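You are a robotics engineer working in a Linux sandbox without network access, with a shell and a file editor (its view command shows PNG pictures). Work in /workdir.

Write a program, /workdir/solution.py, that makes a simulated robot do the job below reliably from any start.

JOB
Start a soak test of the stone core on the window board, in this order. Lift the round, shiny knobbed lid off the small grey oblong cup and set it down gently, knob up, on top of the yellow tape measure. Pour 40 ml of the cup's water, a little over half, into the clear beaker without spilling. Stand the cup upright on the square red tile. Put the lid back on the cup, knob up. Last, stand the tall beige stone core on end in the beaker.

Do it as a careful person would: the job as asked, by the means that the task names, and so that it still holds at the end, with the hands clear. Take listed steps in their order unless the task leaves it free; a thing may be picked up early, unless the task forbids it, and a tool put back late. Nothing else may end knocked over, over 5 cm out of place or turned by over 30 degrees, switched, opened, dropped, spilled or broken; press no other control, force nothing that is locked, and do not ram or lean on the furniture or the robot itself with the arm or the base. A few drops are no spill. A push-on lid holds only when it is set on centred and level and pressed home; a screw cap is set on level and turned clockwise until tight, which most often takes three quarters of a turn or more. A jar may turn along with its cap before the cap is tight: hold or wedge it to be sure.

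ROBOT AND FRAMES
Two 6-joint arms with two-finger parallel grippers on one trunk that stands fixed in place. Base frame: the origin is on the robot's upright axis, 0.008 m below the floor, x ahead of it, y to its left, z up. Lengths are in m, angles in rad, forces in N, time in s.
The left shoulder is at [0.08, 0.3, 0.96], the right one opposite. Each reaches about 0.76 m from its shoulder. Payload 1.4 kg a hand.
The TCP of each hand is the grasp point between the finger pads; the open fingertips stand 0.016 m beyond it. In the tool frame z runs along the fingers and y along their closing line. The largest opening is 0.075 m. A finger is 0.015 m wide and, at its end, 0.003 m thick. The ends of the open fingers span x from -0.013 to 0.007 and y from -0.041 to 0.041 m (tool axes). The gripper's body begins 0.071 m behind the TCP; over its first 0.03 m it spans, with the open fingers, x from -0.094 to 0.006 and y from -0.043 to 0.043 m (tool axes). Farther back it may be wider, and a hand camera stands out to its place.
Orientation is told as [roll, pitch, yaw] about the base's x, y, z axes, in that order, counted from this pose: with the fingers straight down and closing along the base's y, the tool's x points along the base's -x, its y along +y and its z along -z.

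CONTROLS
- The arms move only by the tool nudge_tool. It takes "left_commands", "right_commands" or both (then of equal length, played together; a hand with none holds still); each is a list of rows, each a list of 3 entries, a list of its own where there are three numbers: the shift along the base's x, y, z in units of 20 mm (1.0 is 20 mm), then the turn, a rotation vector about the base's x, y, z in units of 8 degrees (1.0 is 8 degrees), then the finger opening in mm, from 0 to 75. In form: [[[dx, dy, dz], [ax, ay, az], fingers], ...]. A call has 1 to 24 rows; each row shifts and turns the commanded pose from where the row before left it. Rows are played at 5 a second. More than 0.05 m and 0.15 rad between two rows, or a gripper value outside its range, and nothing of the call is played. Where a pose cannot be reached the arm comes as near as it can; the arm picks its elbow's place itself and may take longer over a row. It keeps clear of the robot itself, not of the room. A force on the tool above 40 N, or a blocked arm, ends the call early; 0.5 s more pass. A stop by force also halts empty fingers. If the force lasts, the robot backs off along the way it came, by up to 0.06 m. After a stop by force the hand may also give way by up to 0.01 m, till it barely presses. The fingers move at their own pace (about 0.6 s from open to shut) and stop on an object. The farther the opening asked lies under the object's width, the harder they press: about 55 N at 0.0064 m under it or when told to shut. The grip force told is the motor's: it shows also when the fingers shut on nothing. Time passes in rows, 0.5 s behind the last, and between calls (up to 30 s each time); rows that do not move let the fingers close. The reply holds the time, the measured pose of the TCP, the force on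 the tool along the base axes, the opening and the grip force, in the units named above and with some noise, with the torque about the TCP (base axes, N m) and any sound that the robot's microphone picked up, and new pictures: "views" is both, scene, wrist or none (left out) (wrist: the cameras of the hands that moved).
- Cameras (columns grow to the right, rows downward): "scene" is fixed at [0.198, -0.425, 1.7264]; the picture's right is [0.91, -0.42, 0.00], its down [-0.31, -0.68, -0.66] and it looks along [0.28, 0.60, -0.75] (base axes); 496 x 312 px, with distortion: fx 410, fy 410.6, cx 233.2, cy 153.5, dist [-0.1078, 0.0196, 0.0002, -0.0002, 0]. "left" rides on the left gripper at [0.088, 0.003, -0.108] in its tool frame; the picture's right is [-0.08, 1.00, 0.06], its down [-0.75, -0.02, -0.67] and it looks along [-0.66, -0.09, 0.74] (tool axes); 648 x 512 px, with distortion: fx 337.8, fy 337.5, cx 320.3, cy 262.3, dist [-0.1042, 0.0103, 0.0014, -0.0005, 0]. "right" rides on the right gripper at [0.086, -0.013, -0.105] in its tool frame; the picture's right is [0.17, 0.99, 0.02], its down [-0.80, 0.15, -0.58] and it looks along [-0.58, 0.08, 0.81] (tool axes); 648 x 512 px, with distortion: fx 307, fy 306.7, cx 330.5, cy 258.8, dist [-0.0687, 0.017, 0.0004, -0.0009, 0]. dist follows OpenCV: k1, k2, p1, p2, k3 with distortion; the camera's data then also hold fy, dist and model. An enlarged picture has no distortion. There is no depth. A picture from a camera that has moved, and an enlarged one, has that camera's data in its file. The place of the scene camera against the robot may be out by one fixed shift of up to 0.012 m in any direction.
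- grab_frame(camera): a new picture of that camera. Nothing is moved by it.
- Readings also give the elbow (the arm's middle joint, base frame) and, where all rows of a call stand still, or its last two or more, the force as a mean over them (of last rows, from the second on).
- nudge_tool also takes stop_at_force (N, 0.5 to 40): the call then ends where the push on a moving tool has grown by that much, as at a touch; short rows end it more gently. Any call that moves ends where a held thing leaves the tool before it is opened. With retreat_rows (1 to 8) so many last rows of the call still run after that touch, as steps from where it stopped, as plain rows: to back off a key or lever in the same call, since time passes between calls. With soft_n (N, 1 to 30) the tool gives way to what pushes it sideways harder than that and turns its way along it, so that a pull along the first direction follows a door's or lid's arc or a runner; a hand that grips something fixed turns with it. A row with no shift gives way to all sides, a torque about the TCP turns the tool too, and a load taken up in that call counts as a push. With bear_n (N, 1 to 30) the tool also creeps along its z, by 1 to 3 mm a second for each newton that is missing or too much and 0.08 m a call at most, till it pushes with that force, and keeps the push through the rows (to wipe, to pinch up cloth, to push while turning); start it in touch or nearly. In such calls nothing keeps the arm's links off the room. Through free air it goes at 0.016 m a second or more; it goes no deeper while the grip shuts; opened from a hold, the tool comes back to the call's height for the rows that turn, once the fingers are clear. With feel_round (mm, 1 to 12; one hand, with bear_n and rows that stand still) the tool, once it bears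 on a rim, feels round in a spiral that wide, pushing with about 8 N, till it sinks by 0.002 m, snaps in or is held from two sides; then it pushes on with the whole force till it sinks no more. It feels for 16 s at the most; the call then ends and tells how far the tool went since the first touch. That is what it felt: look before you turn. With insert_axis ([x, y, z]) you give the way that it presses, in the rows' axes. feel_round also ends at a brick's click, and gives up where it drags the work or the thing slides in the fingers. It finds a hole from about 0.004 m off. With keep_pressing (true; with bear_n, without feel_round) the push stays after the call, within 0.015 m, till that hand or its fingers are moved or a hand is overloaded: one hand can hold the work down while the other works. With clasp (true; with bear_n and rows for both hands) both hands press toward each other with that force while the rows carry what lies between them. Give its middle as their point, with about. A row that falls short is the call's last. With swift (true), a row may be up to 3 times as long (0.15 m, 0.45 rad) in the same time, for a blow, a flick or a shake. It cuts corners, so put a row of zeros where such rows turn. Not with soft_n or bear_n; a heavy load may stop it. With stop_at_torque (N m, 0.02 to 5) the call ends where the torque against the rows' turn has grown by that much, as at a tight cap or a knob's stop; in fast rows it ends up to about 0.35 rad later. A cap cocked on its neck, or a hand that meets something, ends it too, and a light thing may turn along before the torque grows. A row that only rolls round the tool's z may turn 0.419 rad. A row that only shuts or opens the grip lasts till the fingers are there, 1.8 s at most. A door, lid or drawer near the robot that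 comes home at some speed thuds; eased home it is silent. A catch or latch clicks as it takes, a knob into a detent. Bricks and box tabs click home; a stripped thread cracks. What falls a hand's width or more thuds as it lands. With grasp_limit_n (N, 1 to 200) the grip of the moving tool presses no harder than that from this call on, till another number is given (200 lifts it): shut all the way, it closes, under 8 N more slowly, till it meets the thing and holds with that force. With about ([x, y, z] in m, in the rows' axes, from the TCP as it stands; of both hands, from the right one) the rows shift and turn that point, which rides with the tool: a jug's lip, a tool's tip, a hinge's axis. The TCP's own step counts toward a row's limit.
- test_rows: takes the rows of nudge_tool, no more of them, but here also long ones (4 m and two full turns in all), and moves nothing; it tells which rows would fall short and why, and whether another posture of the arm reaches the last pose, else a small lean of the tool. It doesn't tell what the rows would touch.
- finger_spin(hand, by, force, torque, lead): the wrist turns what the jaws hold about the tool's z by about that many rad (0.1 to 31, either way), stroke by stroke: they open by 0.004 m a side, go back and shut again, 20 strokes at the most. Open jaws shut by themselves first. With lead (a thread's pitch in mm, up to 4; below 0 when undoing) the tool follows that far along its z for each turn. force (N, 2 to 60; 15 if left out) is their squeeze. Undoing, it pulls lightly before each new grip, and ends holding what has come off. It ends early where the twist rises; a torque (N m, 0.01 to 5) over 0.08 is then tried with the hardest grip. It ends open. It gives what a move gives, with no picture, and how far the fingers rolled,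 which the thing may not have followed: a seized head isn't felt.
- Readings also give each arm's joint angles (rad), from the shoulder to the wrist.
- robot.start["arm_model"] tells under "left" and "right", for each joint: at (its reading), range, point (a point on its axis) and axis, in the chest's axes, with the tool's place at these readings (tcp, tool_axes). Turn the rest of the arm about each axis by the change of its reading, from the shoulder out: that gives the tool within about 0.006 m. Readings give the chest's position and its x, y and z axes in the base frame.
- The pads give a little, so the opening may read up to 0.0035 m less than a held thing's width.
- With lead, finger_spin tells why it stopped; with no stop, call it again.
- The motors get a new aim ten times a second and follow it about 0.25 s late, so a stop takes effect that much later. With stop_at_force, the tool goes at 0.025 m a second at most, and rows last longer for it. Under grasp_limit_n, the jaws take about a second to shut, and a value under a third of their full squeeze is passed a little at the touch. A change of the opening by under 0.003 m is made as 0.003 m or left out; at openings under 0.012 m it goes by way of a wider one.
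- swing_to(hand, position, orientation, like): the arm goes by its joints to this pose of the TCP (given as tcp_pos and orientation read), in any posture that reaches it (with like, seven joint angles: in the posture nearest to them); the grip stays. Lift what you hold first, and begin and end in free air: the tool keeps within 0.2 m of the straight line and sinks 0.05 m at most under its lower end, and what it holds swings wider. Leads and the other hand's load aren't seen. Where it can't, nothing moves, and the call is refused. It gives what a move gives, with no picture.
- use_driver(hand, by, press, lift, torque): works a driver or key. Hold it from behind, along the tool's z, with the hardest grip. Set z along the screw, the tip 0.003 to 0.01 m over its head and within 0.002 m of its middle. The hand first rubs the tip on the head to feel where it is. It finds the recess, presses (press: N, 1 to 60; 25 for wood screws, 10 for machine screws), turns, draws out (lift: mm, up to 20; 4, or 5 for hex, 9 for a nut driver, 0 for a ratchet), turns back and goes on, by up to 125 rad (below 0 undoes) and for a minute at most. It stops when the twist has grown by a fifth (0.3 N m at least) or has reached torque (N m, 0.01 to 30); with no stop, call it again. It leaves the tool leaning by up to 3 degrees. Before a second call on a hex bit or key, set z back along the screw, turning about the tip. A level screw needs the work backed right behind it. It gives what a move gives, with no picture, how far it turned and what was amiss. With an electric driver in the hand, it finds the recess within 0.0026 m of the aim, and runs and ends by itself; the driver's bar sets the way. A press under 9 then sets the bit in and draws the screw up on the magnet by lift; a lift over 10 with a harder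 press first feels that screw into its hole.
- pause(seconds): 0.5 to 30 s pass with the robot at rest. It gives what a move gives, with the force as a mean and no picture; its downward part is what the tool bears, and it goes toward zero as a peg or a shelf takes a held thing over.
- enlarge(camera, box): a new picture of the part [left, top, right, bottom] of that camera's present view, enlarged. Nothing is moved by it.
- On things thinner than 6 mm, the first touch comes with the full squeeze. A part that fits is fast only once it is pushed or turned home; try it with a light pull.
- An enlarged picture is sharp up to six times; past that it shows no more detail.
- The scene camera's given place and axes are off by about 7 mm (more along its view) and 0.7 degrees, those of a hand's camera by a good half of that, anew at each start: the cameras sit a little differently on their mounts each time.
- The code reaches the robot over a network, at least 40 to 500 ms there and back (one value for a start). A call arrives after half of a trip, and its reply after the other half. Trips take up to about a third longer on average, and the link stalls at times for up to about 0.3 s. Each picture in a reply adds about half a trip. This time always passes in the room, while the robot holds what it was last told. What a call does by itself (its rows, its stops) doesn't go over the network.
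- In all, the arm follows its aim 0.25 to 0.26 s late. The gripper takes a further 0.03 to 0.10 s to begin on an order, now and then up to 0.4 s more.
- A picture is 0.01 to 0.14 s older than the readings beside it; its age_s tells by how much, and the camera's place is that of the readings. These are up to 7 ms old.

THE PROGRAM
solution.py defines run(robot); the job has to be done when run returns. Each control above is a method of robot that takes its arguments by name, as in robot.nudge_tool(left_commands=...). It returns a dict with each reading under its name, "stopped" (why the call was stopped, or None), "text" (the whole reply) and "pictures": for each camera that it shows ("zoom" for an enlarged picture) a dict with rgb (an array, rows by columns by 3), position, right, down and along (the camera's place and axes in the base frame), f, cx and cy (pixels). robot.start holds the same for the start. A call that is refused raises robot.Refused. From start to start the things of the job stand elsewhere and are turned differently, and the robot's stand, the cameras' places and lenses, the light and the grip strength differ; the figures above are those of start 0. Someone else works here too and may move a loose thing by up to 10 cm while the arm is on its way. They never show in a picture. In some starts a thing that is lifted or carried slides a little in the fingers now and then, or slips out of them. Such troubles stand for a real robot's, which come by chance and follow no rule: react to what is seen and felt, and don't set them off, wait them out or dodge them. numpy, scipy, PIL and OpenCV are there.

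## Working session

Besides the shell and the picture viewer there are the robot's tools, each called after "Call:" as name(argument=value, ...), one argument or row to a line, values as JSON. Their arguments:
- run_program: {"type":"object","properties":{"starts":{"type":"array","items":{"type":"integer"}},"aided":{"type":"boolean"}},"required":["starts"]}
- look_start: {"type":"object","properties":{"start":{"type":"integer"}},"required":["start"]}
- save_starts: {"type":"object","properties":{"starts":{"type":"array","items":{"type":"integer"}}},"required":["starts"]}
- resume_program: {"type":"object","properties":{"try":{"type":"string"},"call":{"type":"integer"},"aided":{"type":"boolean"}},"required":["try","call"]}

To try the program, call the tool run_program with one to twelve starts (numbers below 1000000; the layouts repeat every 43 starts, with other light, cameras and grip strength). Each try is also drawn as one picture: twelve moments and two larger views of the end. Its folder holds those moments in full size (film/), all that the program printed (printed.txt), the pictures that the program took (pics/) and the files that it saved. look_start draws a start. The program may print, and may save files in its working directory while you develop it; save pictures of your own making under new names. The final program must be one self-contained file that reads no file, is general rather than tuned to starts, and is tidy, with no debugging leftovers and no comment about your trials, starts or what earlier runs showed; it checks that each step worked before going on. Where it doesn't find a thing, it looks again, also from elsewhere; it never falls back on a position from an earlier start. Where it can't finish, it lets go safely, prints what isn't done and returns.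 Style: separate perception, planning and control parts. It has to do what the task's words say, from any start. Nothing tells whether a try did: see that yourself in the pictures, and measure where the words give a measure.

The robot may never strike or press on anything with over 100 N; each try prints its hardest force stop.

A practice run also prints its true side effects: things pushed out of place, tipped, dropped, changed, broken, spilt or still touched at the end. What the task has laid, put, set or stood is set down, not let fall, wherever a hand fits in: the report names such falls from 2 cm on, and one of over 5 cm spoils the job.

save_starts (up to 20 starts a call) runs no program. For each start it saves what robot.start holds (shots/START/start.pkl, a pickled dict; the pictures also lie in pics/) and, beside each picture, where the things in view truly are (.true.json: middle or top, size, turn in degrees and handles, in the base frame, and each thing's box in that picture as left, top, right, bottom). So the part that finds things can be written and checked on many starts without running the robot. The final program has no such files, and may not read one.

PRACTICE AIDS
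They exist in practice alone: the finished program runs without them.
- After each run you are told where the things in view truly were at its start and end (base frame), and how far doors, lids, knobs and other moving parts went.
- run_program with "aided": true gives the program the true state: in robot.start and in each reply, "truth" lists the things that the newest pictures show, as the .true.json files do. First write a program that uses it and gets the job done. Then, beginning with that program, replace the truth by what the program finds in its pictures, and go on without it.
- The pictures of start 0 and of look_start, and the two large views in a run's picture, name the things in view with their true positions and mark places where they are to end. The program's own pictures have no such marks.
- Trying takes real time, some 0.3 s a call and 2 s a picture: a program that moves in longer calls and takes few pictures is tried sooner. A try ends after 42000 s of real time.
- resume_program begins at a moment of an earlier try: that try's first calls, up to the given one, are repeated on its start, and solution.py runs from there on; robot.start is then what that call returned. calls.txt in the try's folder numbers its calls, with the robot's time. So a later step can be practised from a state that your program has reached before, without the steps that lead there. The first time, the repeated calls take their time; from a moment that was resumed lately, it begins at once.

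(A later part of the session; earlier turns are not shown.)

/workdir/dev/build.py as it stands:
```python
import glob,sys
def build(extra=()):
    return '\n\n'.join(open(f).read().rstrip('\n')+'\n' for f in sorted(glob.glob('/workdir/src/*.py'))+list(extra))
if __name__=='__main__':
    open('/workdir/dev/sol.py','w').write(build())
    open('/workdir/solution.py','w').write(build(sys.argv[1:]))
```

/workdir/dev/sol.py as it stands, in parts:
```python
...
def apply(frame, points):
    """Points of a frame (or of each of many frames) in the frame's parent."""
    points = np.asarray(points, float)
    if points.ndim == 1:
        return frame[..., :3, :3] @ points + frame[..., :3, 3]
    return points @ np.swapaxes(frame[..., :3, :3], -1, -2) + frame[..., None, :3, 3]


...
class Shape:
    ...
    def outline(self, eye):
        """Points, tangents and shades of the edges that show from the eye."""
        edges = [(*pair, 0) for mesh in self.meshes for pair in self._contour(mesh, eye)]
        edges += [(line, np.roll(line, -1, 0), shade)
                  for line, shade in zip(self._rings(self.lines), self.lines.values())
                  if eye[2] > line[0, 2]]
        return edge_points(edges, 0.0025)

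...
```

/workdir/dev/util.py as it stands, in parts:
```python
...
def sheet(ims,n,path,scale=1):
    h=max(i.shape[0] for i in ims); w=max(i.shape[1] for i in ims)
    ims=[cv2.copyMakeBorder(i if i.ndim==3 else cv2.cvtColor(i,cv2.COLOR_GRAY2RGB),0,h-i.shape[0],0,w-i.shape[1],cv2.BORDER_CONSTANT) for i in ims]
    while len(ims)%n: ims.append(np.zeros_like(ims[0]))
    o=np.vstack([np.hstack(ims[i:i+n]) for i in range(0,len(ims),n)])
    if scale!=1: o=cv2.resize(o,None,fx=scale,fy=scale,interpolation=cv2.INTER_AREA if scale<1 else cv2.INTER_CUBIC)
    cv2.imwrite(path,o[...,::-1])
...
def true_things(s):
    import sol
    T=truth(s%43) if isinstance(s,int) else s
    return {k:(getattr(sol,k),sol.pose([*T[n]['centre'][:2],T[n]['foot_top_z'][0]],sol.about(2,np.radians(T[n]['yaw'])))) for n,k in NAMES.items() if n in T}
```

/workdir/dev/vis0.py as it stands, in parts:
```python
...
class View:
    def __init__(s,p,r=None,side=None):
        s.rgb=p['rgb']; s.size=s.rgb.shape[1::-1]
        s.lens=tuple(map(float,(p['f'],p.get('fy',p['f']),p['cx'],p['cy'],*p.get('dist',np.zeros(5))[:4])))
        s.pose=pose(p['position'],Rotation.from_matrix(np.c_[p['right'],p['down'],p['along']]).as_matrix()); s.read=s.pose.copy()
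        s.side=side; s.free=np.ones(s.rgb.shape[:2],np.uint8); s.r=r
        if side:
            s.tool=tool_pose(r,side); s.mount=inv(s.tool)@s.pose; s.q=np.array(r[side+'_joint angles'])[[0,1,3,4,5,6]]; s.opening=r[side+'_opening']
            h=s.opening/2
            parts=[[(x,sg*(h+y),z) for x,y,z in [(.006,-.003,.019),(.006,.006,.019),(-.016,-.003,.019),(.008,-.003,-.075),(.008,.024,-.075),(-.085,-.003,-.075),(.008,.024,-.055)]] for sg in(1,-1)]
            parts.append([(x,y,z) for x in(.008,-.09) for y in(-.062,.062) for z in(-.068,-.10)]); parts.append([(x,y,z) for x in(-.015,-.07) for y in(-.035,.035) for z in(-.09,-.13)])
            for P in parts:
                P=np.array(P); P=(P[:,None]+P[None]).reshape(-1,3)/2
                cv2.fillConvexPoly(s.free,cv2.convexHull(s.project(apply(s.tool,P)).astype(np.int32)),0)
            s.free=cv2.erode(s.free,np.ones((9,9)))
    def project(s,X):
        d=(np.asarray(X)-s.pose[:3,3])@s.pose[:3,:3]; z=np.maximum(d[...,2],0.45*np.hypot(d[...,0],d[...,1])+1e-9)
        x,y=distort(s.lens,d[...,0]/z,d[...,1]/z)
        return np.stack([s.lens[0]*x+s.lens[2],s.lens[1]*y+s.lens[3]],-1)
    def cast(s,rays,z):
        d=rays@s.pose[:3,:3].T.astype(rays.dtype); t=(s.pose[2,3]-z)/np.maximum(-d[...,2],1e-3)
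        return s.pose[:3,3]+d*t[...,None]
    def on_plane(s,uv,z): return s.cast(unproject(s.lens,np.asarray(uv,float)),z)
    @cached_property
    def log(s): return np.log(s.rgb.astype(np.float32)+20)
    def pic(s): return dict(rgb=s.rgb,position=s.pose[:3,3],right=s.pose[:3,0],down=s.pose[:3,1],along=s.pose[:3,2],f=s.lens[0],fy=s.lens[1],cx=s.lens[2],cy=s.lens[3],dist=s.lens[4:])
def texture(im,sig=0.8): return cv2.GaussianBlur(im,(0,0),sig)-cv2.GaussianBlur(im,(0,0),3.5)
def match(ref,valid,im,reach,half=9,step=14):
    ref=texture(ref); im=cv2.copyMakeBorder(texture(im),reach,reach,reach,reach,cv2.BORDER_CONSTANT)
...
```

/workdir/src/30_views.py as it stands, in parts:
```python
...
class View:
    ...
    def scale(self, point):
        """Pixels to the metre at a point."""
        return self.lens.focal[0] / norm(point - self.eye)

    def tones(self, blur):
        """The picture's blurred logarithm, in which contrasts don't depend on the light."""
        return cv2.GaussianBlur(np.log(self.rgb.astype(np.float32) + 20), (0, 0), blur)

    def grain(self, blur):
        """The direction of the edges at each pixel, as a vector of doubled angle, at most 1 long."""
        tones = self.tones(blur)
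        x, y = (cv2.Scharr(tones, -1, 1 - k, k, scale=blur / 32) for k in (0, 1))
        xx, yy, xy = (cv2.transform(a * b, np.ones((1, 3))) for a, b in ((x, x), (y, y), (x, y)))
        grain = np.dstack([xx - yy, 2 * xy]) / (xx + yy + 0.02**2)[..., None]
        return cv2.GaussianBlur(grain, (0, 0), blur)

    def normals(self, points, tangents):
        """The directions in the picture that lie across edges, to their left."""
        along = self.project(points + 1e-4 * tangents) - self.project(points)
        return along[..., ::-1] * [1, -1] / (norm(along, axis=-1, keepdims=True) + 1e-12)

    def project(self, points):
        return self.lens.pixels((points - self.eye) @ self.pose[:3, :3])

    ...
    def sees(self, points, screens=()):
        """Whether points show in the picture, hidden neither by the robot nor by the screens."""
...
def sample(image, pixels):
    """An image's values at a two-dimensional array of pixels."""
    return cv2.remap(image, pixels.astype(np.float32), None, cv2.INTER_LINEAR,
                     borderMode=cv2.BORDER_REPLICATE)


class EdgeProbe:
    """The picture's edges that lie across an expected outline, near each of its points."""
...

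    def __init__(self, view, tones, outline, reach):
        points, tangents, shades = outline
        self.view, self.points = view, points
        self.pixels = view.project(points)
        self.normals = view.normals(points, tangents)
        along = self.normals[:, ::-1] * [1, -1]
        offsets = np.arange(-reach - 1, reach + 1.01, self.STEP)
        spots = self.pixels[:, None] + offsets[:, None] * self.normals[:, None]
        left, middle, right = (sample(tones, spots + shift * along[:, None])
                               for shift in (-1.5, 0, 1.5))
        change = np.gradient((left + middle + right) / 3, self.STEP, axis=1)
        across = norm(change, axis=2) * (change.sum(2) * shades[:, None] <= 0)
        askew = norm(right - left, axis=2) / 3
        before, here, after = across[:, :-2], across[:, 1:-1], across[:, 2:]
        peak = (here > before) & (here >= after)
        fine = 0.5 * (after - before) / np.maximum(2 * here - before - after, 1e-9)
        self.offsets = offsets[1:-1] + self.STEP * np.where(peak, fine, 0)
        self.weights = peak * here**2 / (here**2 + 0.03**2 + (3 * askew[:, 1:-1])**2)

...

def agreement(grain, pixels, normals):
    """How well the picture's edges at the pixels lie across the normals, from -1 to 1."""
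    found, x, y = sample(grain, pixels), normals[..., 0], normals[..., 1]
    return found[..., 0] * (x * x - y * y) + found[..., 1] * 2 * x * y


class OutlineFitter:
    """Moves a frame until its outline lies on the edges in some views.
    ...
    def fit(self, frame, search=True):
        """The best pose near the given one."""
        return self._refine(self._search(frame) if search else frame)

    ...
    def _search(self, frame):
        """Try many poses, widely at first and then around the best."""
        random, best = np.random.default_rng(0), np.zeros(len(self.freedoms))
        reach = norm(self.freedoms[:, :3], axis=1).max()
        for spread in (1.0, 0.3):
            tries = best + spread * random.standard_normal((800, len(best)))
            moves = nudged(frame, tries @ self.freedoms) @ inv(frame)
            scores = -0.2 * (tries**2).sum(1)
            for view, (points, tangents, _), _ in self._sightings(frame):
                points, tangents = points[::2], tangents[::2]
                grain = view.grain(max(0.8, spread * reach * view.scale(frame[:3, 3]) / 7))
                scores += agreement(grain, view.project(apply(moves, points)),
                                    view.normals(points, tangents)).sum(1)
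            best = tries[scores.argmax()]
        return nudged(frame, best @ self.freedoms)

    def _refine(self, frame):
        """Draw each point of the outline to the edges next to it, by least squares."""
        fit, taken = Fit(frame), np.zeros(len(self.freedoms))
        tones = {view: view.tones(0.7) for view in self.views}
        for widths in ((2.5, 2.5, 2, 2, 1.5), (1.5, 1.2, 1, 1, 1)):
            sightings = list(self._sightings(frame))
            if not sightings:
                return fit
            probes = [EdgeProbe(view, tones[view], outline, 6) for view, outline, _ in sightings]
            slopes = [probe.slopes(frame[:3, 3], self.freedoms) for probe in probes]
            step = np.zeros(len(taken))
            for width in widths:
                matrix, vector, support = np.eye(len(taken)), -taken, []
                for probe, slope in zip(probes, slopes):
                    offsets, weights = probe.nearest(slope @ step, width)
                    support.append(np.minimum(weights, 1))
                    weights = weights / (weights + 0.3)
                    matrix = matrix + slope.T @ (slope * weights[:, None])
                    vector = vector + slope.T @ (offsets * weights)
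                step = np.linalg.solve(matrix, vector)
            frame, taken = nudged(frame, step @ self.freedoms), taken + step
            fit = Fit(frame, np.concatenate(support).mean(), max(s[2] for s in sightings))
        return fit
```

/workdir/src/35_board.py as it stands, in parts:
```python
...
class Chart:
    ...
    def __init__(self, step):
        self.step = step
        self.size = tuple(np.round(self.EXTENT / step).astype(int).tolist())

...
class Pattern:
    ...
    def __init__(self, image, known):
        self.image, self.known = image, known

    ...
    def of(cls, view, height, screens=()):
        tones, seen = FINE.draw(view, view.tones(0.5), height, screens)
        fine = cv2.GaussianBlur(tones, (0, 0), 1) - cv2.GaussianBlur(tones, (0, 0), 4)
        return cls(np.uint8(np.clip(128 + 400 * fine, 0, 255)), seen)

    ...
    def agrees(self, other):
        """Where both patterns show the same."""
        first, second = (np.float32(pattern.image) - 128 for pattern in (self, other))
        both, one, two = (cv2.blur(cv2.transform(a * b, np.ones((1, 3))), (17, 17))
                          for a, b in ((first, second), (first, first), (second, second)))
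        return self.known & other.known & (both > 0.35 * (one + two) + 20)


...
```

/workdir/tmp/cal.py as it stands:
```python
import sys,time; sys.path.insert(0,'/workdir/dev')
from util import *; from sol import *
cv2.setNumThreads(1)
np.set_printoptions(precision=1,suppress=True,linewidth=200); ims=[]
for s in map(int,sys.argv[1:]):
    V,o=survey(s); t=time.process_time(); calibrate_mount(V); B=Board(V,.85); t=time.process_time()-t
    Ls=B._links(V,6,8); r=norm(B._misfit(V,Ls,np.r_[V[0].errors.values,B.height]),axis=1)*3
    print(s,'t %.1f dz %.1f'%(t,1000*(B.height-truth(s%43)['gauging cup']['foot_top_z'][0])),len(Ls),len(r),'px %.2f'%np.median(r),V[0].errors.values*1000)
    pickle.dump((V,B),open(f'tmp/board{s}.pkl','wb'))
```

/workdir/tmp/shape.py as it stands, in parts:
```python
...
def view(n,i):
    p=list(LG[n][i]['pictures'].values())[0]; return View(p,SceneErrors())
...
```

```bash
cd /workdir && export OMP_NUM_THREADS=1 && python3 - <<'E'
p='src/30_views.py'; s=open(p).read()
s=s.replace('''    def tones(self, blur):
        """The picture's blurred logarithm, in which contrasts don't depend on the light."""
        return cv2.GaussianBlur(np.log(self.rgb.astype(np.float32) + 20), (0, 0), blur)
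''','''    @cached_property
    def tones(self):
        """The picture's smoothed logarithm, in which contrasts don't depend on the light."""
        return cv2.GaussianBlur(np.log(self.rgb.astype(np.float32) + 20), (0, 0), 0.7)
''')
a=s.index('    def grain('); b=s.index('    def normals(')
s=s[:a]+s[b:]
s=s.replace('''def agreement(grain, pixels, normals):
    """How well the picture's edges at the pixels lie across the normals, from -1 to 1."""
    found, x, y = sample(grain, pixels), normals[..., 0], normals[..., 1]
    return found[..., 0] * (x * x - y * y) + found[..., 1] * 2 * x * y
''','''def doubled(normals):
    """Directions as vectors of twice their angle, which are the same for both ways."""
    x, y = normals[..., 0], normals[..., 1]
    return np.stack([x * x - y * y, 2 * x * y], -1)


def grain(tones, blur):
    """The doubled direction across the edge at each pixel; nearly 1 long where it is clear."""
    tones = cv2.GaussianBlur(tones, (0, 0), blur)
    x, y = (cv2.Scharr(tones, -1, 1 - k, k, scale=blur / 32) for k in (0, 1))
    xx, yy, xy = (cv2.transform(a * b, np.ones((1, 3))) for a, b in ((x, x), (y, y), (x, y)))
    strength = xx + yy + 0.02**2
    return cv2.GaussianBlur(cv2.merge([(xx - yy) / strength, 2 * xy / strength]), (0, 0), blur)
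''')
s=s.replace('''                grain = view.grain(max(0.8, spread * reach * view.scale(frame[:3, 3]) / 7))
                scores += agreement(grain, view.project(apply(moves, points)),
                                    view.normals(points, tangents)).sum(1)
''','''                blur = max(0.8, spread * reach * view.scale(frame[:3, 3]) / 7)
                found = sample(grain(view.tones, blur), view.project(apply(moves, points)))
                scores += (found * doubled(view.normals(points, tangents))).sum((1, 2))
''')
s=s.replace("        tones = {view: view.tones(0.7) for view in self.views}\n","").replace("EdgeProbe(view, tones[view], outline, 6)","EdgeProbe(view, outline, 6)").replace("def __init__(self, view, tones, outline, reach)","def __init__(self, view, outline, reach)").replace("sample(tones, spots","sample(view.tones, spots")
open(p,'w').write(s)
p='src/35_board.py'; s=open(p).read()
s=s.replace("view.tones(0.5), height","view.tones.mean(2), height").replace("cv2.blur(cv2.transform(a * b, np.ones((1, 3))), (17, 17))","cv2.blur(a * b, (17, 17))").replace("(one + two) + 20","(one + two) + 7")
open(p,'w').write(s)
E
python3 dev/build.py dev/ex6.py; (python3 tmp/cal.py 2 0 6 13 19 & python3 tmp/cal.py 11 23 27 29 31; wait)
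cat >> dev/util.py <<'E'
def board(s): return pickle.load(open(f'/workdir/tmp/board{s}.pkl','rb'))
def crop(v,P,size=300,pad=8,marks=True):
    u=v.project(P); u=u[u[:,0]>-500]; c=(u.min(0)+u.max(0))/2; h=(u.max(0)-u.min(0)).max()/2+pad; k=size/2/h
    up=v.project(P.mean(0)+[0,0,.01])-v.project(P.mean(0)); up/=np.linalg.norm(up); R=k*np.array([[-up[1],up[0]],-up]); M=np.c_[R,size/2-R@c]
    im=cv2.warpAffine(v.rgb,M,(size,size),flags=cv2.INTER_CUBIC)
    if marks:
        for x in u@R.T+M[:,2]: cv2.circle(im,tuple(np.round(x*16).astype(int).tolist()),8,(0,255,0),-1,cv2.LINE_AA,4)
    return im
E
cat > tmp/v.py <<'E'
import sys; sys.path.insert(0,'/workdir/dev')
from util import *; from sol import *
ims=[]
for s,k in[(2,'TAPE'),(19,'TAPE'),(27,'TAPE'),(2,'BEAKER'),(31,'BEAKER')]:
    V,B=board(s); sh,T=true_things(s)[k]; T[2,3]=B.height
    f=OutlineFitter(sh.outline,V,np.diag([.008,.008,0,0,0,.03])[[0,1,5]]).fit(T); T=f.pose; print(f.support)
    V=sorted(V,key=lambda v:-v.sees(apply(T,sh.corners)).mean()**3*v.scale(T[:3,3]))[:5]
    ims+=[crop(v,apply(T,sh.outline(apply(inv(T),v.eye))[0]),340) for v in V]
sheet(ims,5,'tmp/a.png')
E
python3 tmp/v.py
```

```text
0.5160574484088795
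0.5260939933296527
0.35627106092222743
0.4431606660694018
0.4176384853333365Traceback (most recent call last):
  File "/workdir/tmp/cal.py", line 6, in <module>
    V,o=survey(s); t=time.process_time(); calibrate_mount(V); B=Board(V,.85); t=time.process_time()-t
                                                                ~~~~~^^^^^^^
  File "/workdir/dev/sol.py", line 756, in __init__
    self.pattern = self._mosaic(views)
                   ~~~~~~~~~~~~^^^^^^^
  File "/workdir/dev/sol.py", line 786, in _mosaic
    image = sum(np.float32(pattern.image) * count[..., None]
                for pattern, count in zip(patterns, votes))
  File "/workdir/dev/sol.py", line 786, in <genexpr>
    image = sum(np.float32(pattern.image) * count[..., None]
                ~~~~~~~~~~~~~~~~~~~~~~~~~~^~~~~~~~~~~~~~~~~~
ValueError: operands could not be broadcast together with shapes (1120,640) (1120,640,1) 
Traceback (most recent call last):
  File "/workdir/tmp/cal.py", line 6, in <module>
    V,o=survey(s); t=time.process_time(); calibrate_mount(V); B=Board(V,.85); t=time.process_time()-t
                                                                ~~~~~^^^^^^^
  File "/workdir/dev/sol.py", line 756, in __init__
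    self.pattern = self._mosaic(views)
                   ~~~~~~~~~~~~^^^^^^^
  File "/workdir/dev/sol.py", line 786, in _mosaic
    image = sum(np.float32(pattern.image) * count[..., None]
  File "/workdir/dev/sol.py", line 786, in <genexpr>
    image = sum(np.float32(pattern.image) * count[..., None]
                ~~~~~~~~~~~~~~~~~~~~~~~~~~^~~~~~~~~~~~~~~~~~
ValueError: operands could not be broadcast together with shapes (1120,640) (1120,640,1) 
```

View /workdir/tmp/a.png

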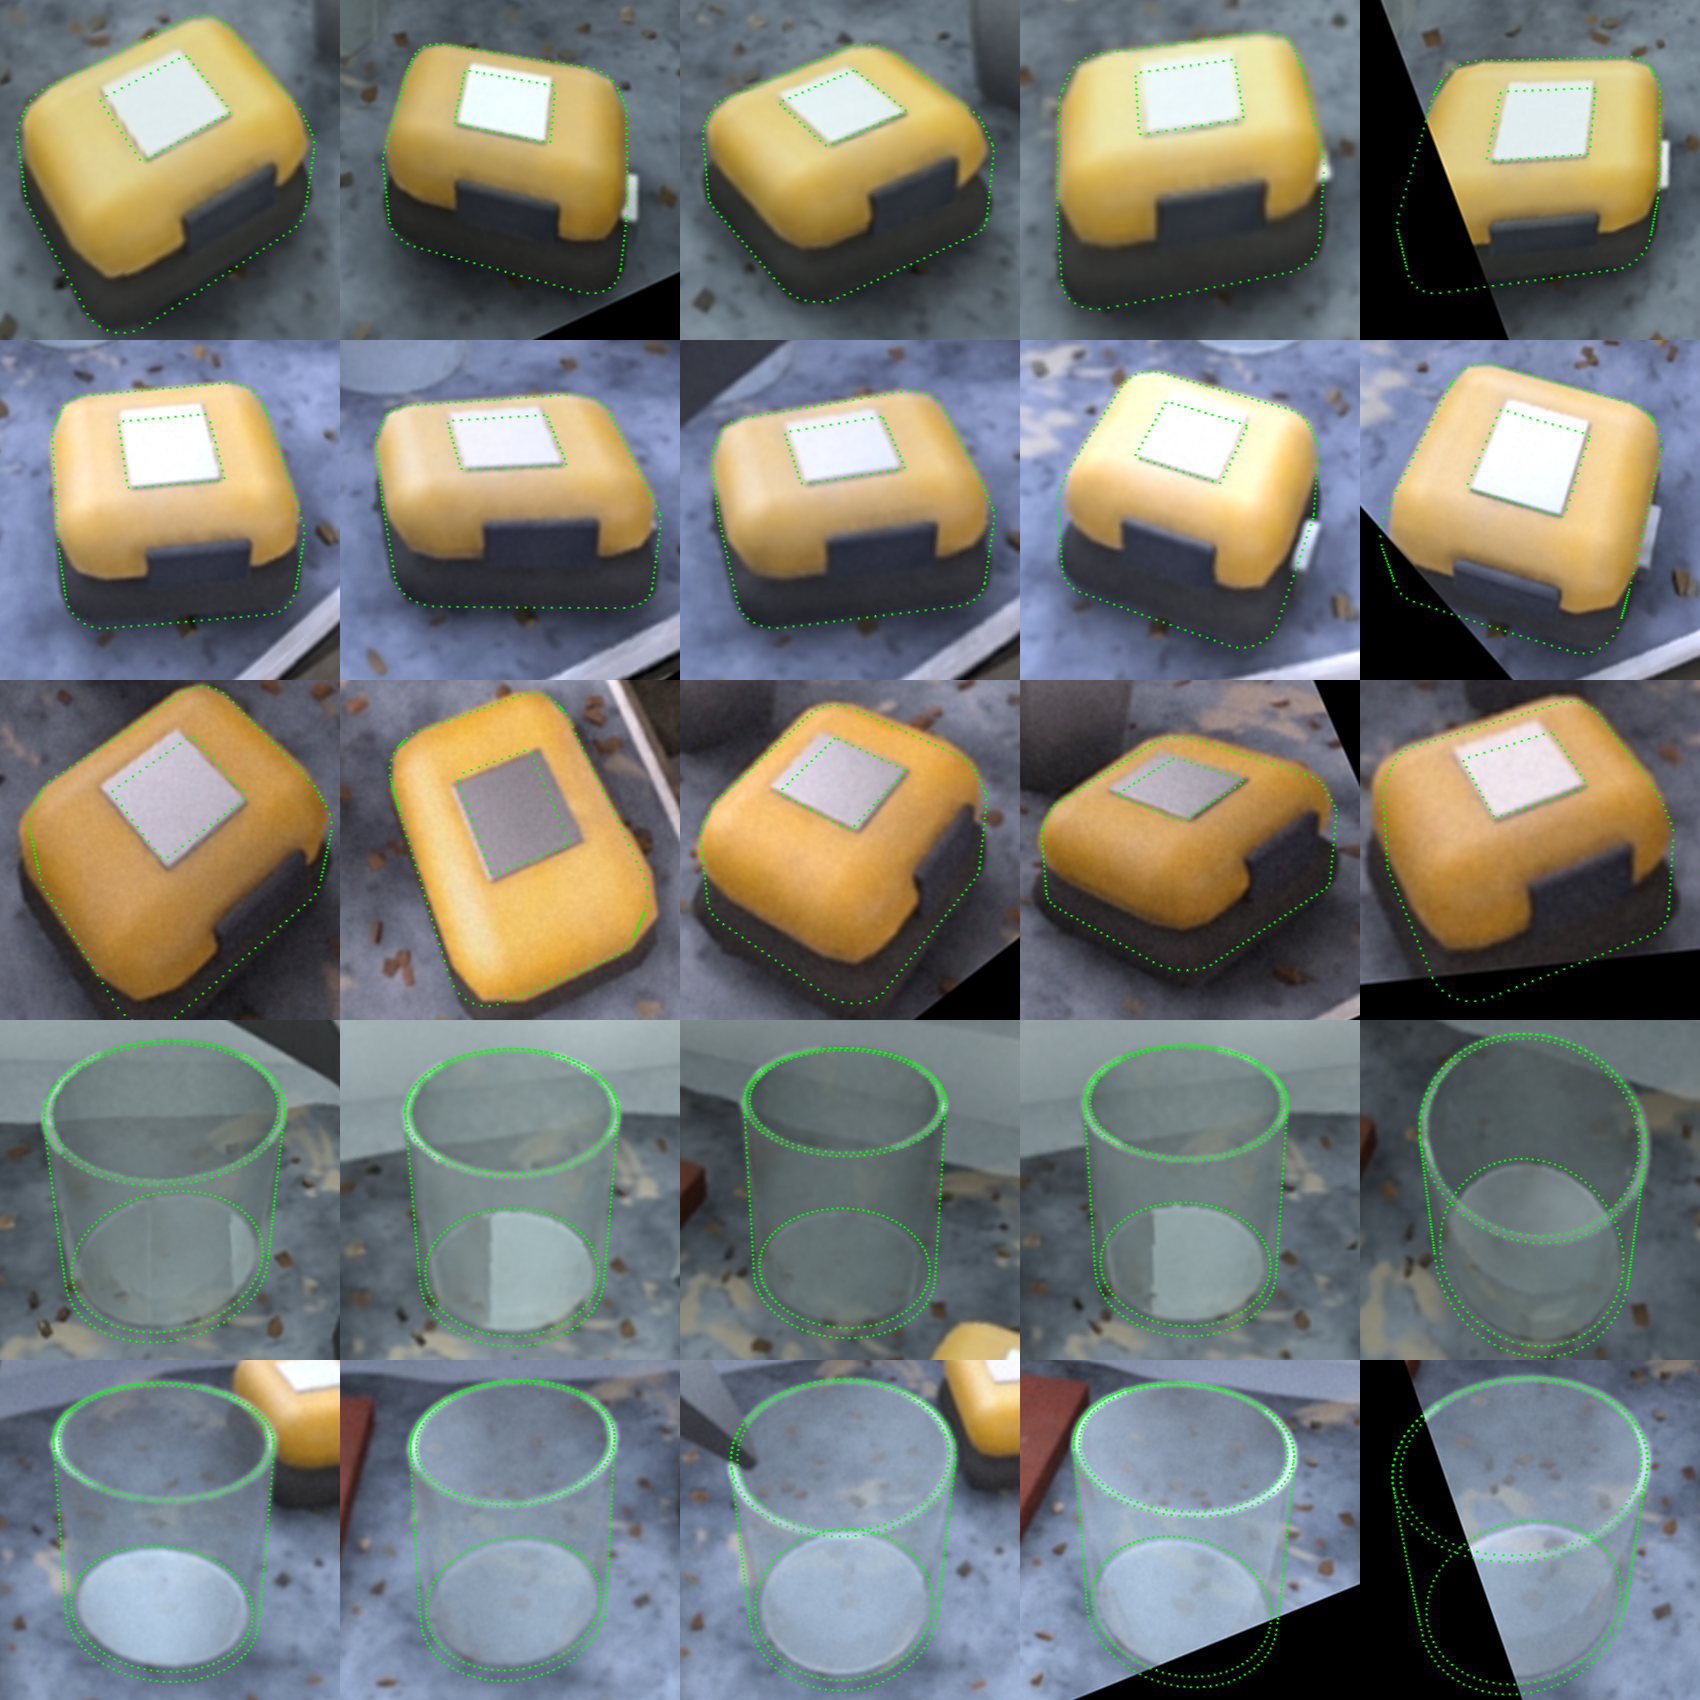

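```bash
cd /workdir && wc -l src/* dev/*.py
```

```text
    25 src/00_head.py
   117 src/10_geometry.py
   171 src/20_robot.py
    75 src/25_things.py
   231 src/30_views.py
   177 src/35_board.py
    86 src/70_arm.py
     6 dev/build.py
    19 dev/ex1.py
    11 dev/ex2.py
    39 dev/ex2b.py
    22 dev/ex3.py
    26 dev/ex4.py
    36 dev/ex5.py
    21 dev/ex6.py
    55 dev/kin.py
   894 dev/sol.py
    79 dev/util.py
    85 dev/vis0.py
  2175 total
```

```bash
cd /workdir && cat src/00_head.py src/10_geometry.py src/20_robot.py
```

```text
"""Start a soak test: lid aside, 40 ml into the beaker, cup on the tile, lid back, core in.

The parts, in order: geometry, models of the robot and the things, perception, planning,
control, and the job itself. Lengths are in m, angles in rad, poses are 4 x 4 matrices.
"""
from copy import copy
from dataclasses import dataclass, field
from functools import cached_property, lru_cache, partial
from itertools import combinations, product

import cv2
import numpy as np
from numpy.linalg import inv, norm
from scipy.optimize import brentq
from scipy.spatial import ConvexHull
from scipy.spatial.transform import Rotation

DEG = np.pi / 180
ML = 1e-6
DOSE = 40 * ML
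UP = np.array([0.0, 0.0, 1.0])


class Trouble(Exception):
    """A step did not work."""
# ======================================================================================
# Geometry
# ======================================================================================

def turn(vector):
    """The rotation matrices of rotation vectors."""
    vector = np.asarray(vector, float)
    matrices = Rotation.from_rotvec(vector.reshape(-1, 3)).as_matrix()
    return matrices.reshape(vector.shape[:-1] + (3, 3))


def turn_of(matrix):
    """The rotation vectors of rotation matrices."""
    return Rotation.from_matrix(matrix).as_rotvec()


def about(axis, angle):
    """Rotations about the x (0), y (1) or z (2) axis."""
    angle = np.asarray(angle, float)
    i, j = (axis + 1) % 3, (axis + 2) % 3
    matrix = np.zeros(angle.shape + (3, 3))
    matrix[..., axis, axis] = 1
    matrix[..., i, i] = matrix[..., j, j] = np.cos(angle)
    matrix[..., j, i] = np.sin(angle)
    matrix[..., i, j] = -matrix[..., j, i]
    return matrix


def pose(position=(0, 0, 0), rotation=np.eye(3)):
    """Poses from positions and rotations."""
    position = np.asarray(position, float)
    result = np.zeros(np.broadcast_shapes(position.shape[:-1], rotation.shape[:-2]) + (4, 4))
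    result[..., :3, :3], result[..., :3, 3], result[..., 3, 3] = rotation, position, 1
    return result


def apply(frame, points):
    """Points of a frame (or of each of many frames) in the frame's parent."""
    points = np.asarray(points, float)
    if points.ndim == 1:
        return frame[..., :3, :3] @ points + frame[..., :3, 3]
    return points @ np.swapaxes(frame[..., :3, :3], -1, -2) + frame[..., None, :3, 3]


def shifted(frame, shift):
    """Poses moved along the parent's axes."""
    return pose(frame[..., :3, 3] + shift, frame[..., :3, :3])


def nudged(frame, step):
    """A pose shifted by step[:3] and turned on the spot by step[3:], in the parent's axes."""
    return pose(frame[:3, 3] + step[..., :3], turn(step[..., 3:]) @ frame[:3, :3])


def step_between(first, second):
    """The steps that nudge the first poses into the second ones."""
    rotation = second[..., :3, :3] @ np.swapaxes(first[..., :3, :3], -1, -2)
    return np.concatenate([(second - first)[..., :3, 3], turn_of(rotation)], -1)


def line(*stations, count=12):
    """Poses along straight lines through the stations."""
    shares = np.linspace(0, 1, count)[:, None]
    return np.vstack([nudged(first, shares * step_between(first, second))
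                      for first, second in zip(stations, stations[1:])])


def arc(first, second, centre, count=24):
    """Poses from the first to the second that swing round an upright axis through the centre."""
    swings = np.linspace(*(bearing(end[:3, 3] - centre) for end in (first, second)), count)
    frames = pose(centre, about(2, swings))
    return frames @ line(inv(frames[0]) @ first, inv(frames[-1]) @ second, count=count)


def lean(frame):
    """The angle between a frame's z axis and the vertical."""
    return np.arccos(np.clip(frame[..., 2, 2], -1, 1))


def bearing(vector):
    """The compass angle of vectors in the level plane."""
    return np.arctan2(vector[..., 1], vector[..., 0])


def grid(*axes):
    """All combinations of the values, as one flat array for each argument."""
    return [values.ravel() for values in np.meshgrid(*axes, indexing="ij")]


def box(xs, ys, zs):
    """The corners of a box."""
    return np.array(list(product(xs, ys, zs)), float)


class Solid:
    """The convex hull of some points, as an obstacle to hands and to sight."""

    def __init__(self, points):
        planes = ConvexHull(points).equations
        planes = planes[np.unique(planes.round(3), axis=0, return_index=True)[1]]
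        self.normals = planes[:, :3].astype(np.float32)
        self.offsets = planes[:, 3:].astype(np.float32)

    def _heights(self, points):
        return self.normals @ points.reshape(-1, 3).astype(np.float32).T + self.offsets

    def distance(self, points):
        """How far points lie outside at least; negative inside."""
        return self._heights(points).max(0).reshape(points.shape[:-1])

    def hides(self, eye, points):
        """Whether the solid lies between the eye and each of the points."""
        near, far = self._heights(np.broadcast_to(eye, points.shape)), self._heights(points)
        crossing = near / np.where(near == far, 1e-9, near - far)
        enters = np.where(near >= far, crossing, 0).max(0, initial=0)
        leaves = np.where(near < far, crossing, 1).min(0, initial=1)
        return (enters < leaves).reshape(points.shape[:-1])
# ======================================================================================
# Model of the robot
# ======================================================================================

JOINTS = [0, 1, 3, 4, 5, 6]
FINGERS_DOWN = np.diag([-1.0, 1.0, -1.0])
WIDE_OPEN = 0.075

# One finger in the tool frame, with y counted outward from its pad.
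FINGER = np.array([
    [0.007, 0, 0.016], [0.007, 0.004, 0.016], [-0.008, 0, 0.016], [-0.008, 0.004, 0.016],
    [0.007, 0, -0.071], [0.007, 0.025, -0.071], [0.007, 0.025, -0.053],
    [-0.088, 0, -0.071], [-0.088, 0.025, -0.071]])
PALM = box((-0.094, 0.006), (-0.047, 0.047), (-0.102, -0.071))
MOTOR = box((-0.074, -0.014), (-0.03, 0.03), (-0.16, -0.1))
CAMERA_SIZE = 0.02
# The edges of a finger that the hand's camera sees, as chains of points.
FINGER_EDGES = [[[0.0061, 0.0009, 0.0147], [0.0056, 0.0029, 0.015], [0.0061, 0.0075, -0.0128],
                 [0.0066, 0.0237, -0.0531]],
                [[-0.0171, 0.0002, 0.0029], [-0.0511, 0.0025, -0.0347]]]


def aimed(pitch, heading, roll=0.0):
    """Tool rotations: the fingers swung up from straight down toward a heading, and rolled."""
    return about(2, heading) @ about(1, -np.asarray(pitch)) @ FINGERS_DOWN @ about(2, roll)


def both_fingers(points, opening):
    """Points of one finger, on each of the two fingers."""
    return [(np.asarray(points) + [0, opening / 2, 0]) * [1, side, 1] for side in (1, -1)]


@lru_cache(16)
def hand_solids(opening):
    """The hand's parts in the tool frame."""
    return [Solid(part) for part in both_fingers(FINGER, opening) + [PALM, MOTOR]]


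@dataclass
class Posture:
    """What an arm's motors tell at one moment, its load (kg), and the way each joint last went."""
    tool: np.ndarray
    joints: np.ndarray
    opening: float = WIDE_OPEN
    load: float = 0.0
    way: np.ndarray = field(default_factory=lambda: np.zeros(6))


class Linkage:
    """The kinematics of one arm. Joint angles are counted alike for both arms."""

    MASSES = np.array([1.4, 1.0, 0.85, 0.6])

    def __init__(self, start, side):
        model = start["arm_model"][side]
        mirror = -1 if side == "left" else 1
        ranges = np.array(model["range"])[JOINTS].T - [0, 0, 0, 0, np.pi / 2, 0]
        self.limits = np.sort(ranges * [mirror, 1, 1, 1, mirror, mirror], axis=0)
        foot, shoulder, elbow, wrist, swivel, roll = np.array(model["point"])[JOINTS]
        axes, tcp = np.array(model["tool_axes"]), np.array(model["tcp"])
        self.base = np.r_[foot[:2], shoulder[2]] + start["chest position"]
        self.tilt = np.eye(3)
        self.offset = norm((shoulder - foot)[:2])
        self.upper, self.fore = norm(elbow - shoulder), norm(wrist - elbow)
        self.straight = model["at"][3] - np.arccos(
            (elbow - shoulder) @ (wrist - elbow) / self.upper / self.fore)
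        self.neck = norm(np.cross(swivel - wrist, model["axis"][5]))
        self.swivel = np.array([axes[0] @ (roll - tcp), 0, axes[2] @ (swivel - tcp)])

    def forward(self, joints):
        """The tool's pose, the places of shoulder, elbow, wrist and swivel, the joints' axes."""
        q = np.moveaxis(joints, -1, 0)
        yaw = self.tilt @ about(2, q[0])
        neck = yaw @ about(1, q[1] + q[2] + q[3])
        tool = neck @ about(0, q[4]) @ about(2, q[5])
        shoulder = self.base + self.offset * yaw[..., 0]
        elbow = shoulder + self.upper * (yaw @ about(1, q[1]))[..., 2]
        wrist = elbow + self.fore * (yaw @ about(1, q[1] + q[2] - self.straight))[..., 2]
        swivel = wrist + self.neck * neck[..., 2]
        axes = [yaw[..., 2], yaw[..., 1], yaw[..., 1], yaw[..., 1], neck[..., 0], tool[..., 2]]
        return (pose(swivel - tool @ self.swivel, tool),
                np.stack([shoulder, elbow, wrist, swivel], -2), np.stack(axes, -2))

    def inverse(self, tool):
        """Joint angles for tool poses, and the angle left to the nearest limit or full stretch."""
        swivel = (apply(tool, self.swivel) - self.base) @ self.tilt
        yaw = bearing(swivel)
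        local = about(2, -yaw) @ self.tilt.T @ tool[..., :3, :3]
        neck = np.arctan2(local[..., 0, 2], local[..., 2, 2]) % (2 * np.pi)
        out = norm(swivel[..., :2], axis=-1) - self.offset - self.neck * np.sin(neck)
        up = swivel[..., 2] - self.neck * np.cos(neck)
        cosine = (out**2 + up**2 - self.upper**2 - self.fore**2) / (2 * self.upper * self.fore)
        bend = np.arccos(np.clip(cosine, -1, 1))
        shoulder = np.arctan2(out, up) - np.arctan2(
            self.fore * np.sin(bend), self.upper + self.fore * np.cos(bend))
        elbow = bend + self.straight
        joints = np.stack([yaw, shoulder, elbow, neck - shoulder - elbow,
                           -np.arcsin(np.clip(local[..., 1, 2], -1, 1)),
                           np.arctan2(local[..., 1, 0], local[..., 1, 1])], -1)
        spare = np.minimum(joints - self.limits[0], self.limits[1] - joints)
        spare[..., 4] -= 0.2
        return joints, np.minimum(spare.min(-1), (bend - 0.3) / 2 - np.maximum(cosine - 1, 0))

    def torques(self, joints, load, masses=MASSES):
        """The torque of gravity on each joint, from the links' masses and a load (kg)."""
        tool, places, axes = self.forward(joints)
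        shoulder, elbow, wrist, swivel = np.moveaxis(places, -2, 0)
        centres = np.stack([(shoulder + elbow) / 2, (elbow + wrist) / 2, swivel,
                            apply(tool, PALM.mean(0)), tool[..., :3, 3]], -2)
        pivots = np.array([0, 0, 1, 2, 3, 3])
        borne = 9.81 * np.r_[masses, load] * (np.arange(5) >= pivots[:, None])
        levers = borne @ centres - borne.sum(1)[:, None] * places[..., pivots, :]
        return (np.cross(levers, -UP) * axes).sum(-1)


class ArmErrors:
    """How an arm and its camera truly stand against their readings.

    The values: six joint offsets, a shift and a tilt of the arm's base, and the step that
    corrects the camera's place in the tool frame.
    """

    OFFSETS, SHIFT, TILT, MOUNT = slice(0, 6), slice(6, 9), slice(9, 11), slice(11, 17)
    SPREAD = np.array([0.01] * 3 + [0.05] * 3 + [0.008] * 3 + [0.003, 0.02]
                      + [0.0005] * 3 + [0.005] * 3)
    DRIFT = np.array([0.0004] * 3 + [0.001] * 3 + [0] * 11)
    # The gears' give (rad for each N m), and their play toward gravity and against the last move.
    GIVE = np.array([0, 0.00065, 0.0012, 0.0046, 0.0046, 0.0046])
    PLAY = np.array([0, 0, 0, 0, 0.0028, 0])
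    BACKLASH = np.array([0.0024, 0, 0, 0, 0.0006, 0.0006])

    def __init__(self, linkage):
        self.nominal = linkage
        self.values, self.covariance = np.zeros(len(self.SPREAD)), np.diag(self.SPREAD**2)

    @property
    def linkage(self):
        """The arm's kinematics, from where its base truly stands."""
        linkage = copy(self.nominal)
        linkage.base = linkage.base + self.values[self.SHIFT]
        linkage.tilt = turn([*self.values[self.TILT], 0])
        return linkage

    def offsets(self, joints, load, way):
        """The true joint angles less their readings."""
        torques = self.nominal.torques(joints, load)
        return (self.values[self.OFFSETS] + self.GIVE * torques
                + self.PLAY * np.tanh(torques / 0.05) - self.BACKLASH * way)

    def true_tool(self, posture):
        """Where the tool truly is."""
        offsets = self.offsets(posture.joints, posture.load, posture.way)
        return self.linkage.forward(posture.joints + offsets)[0]

    def correct(self, camera, posture):
        """The true poses of the hand's camera and of the tool."""
        tool, mount = self.true_tool(posture), inv(posture.tool) @ camera
        return tool @ nudged(np.eye(4), self.values[self.MOUNT]) @ mount, tool


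class SceneErrors:
    """How the fixed camera truly stands against its data."""

    DRIFT = np.zeros(6)

    def __init__(self):
        self.values, self.covariance = np.zeros(6), np.eye(6) * 0.012**2

    def correct(self, camera, _posture):
        """The camera's true pose; it has no tool."""
        return nudged(camera, self.values), None
```

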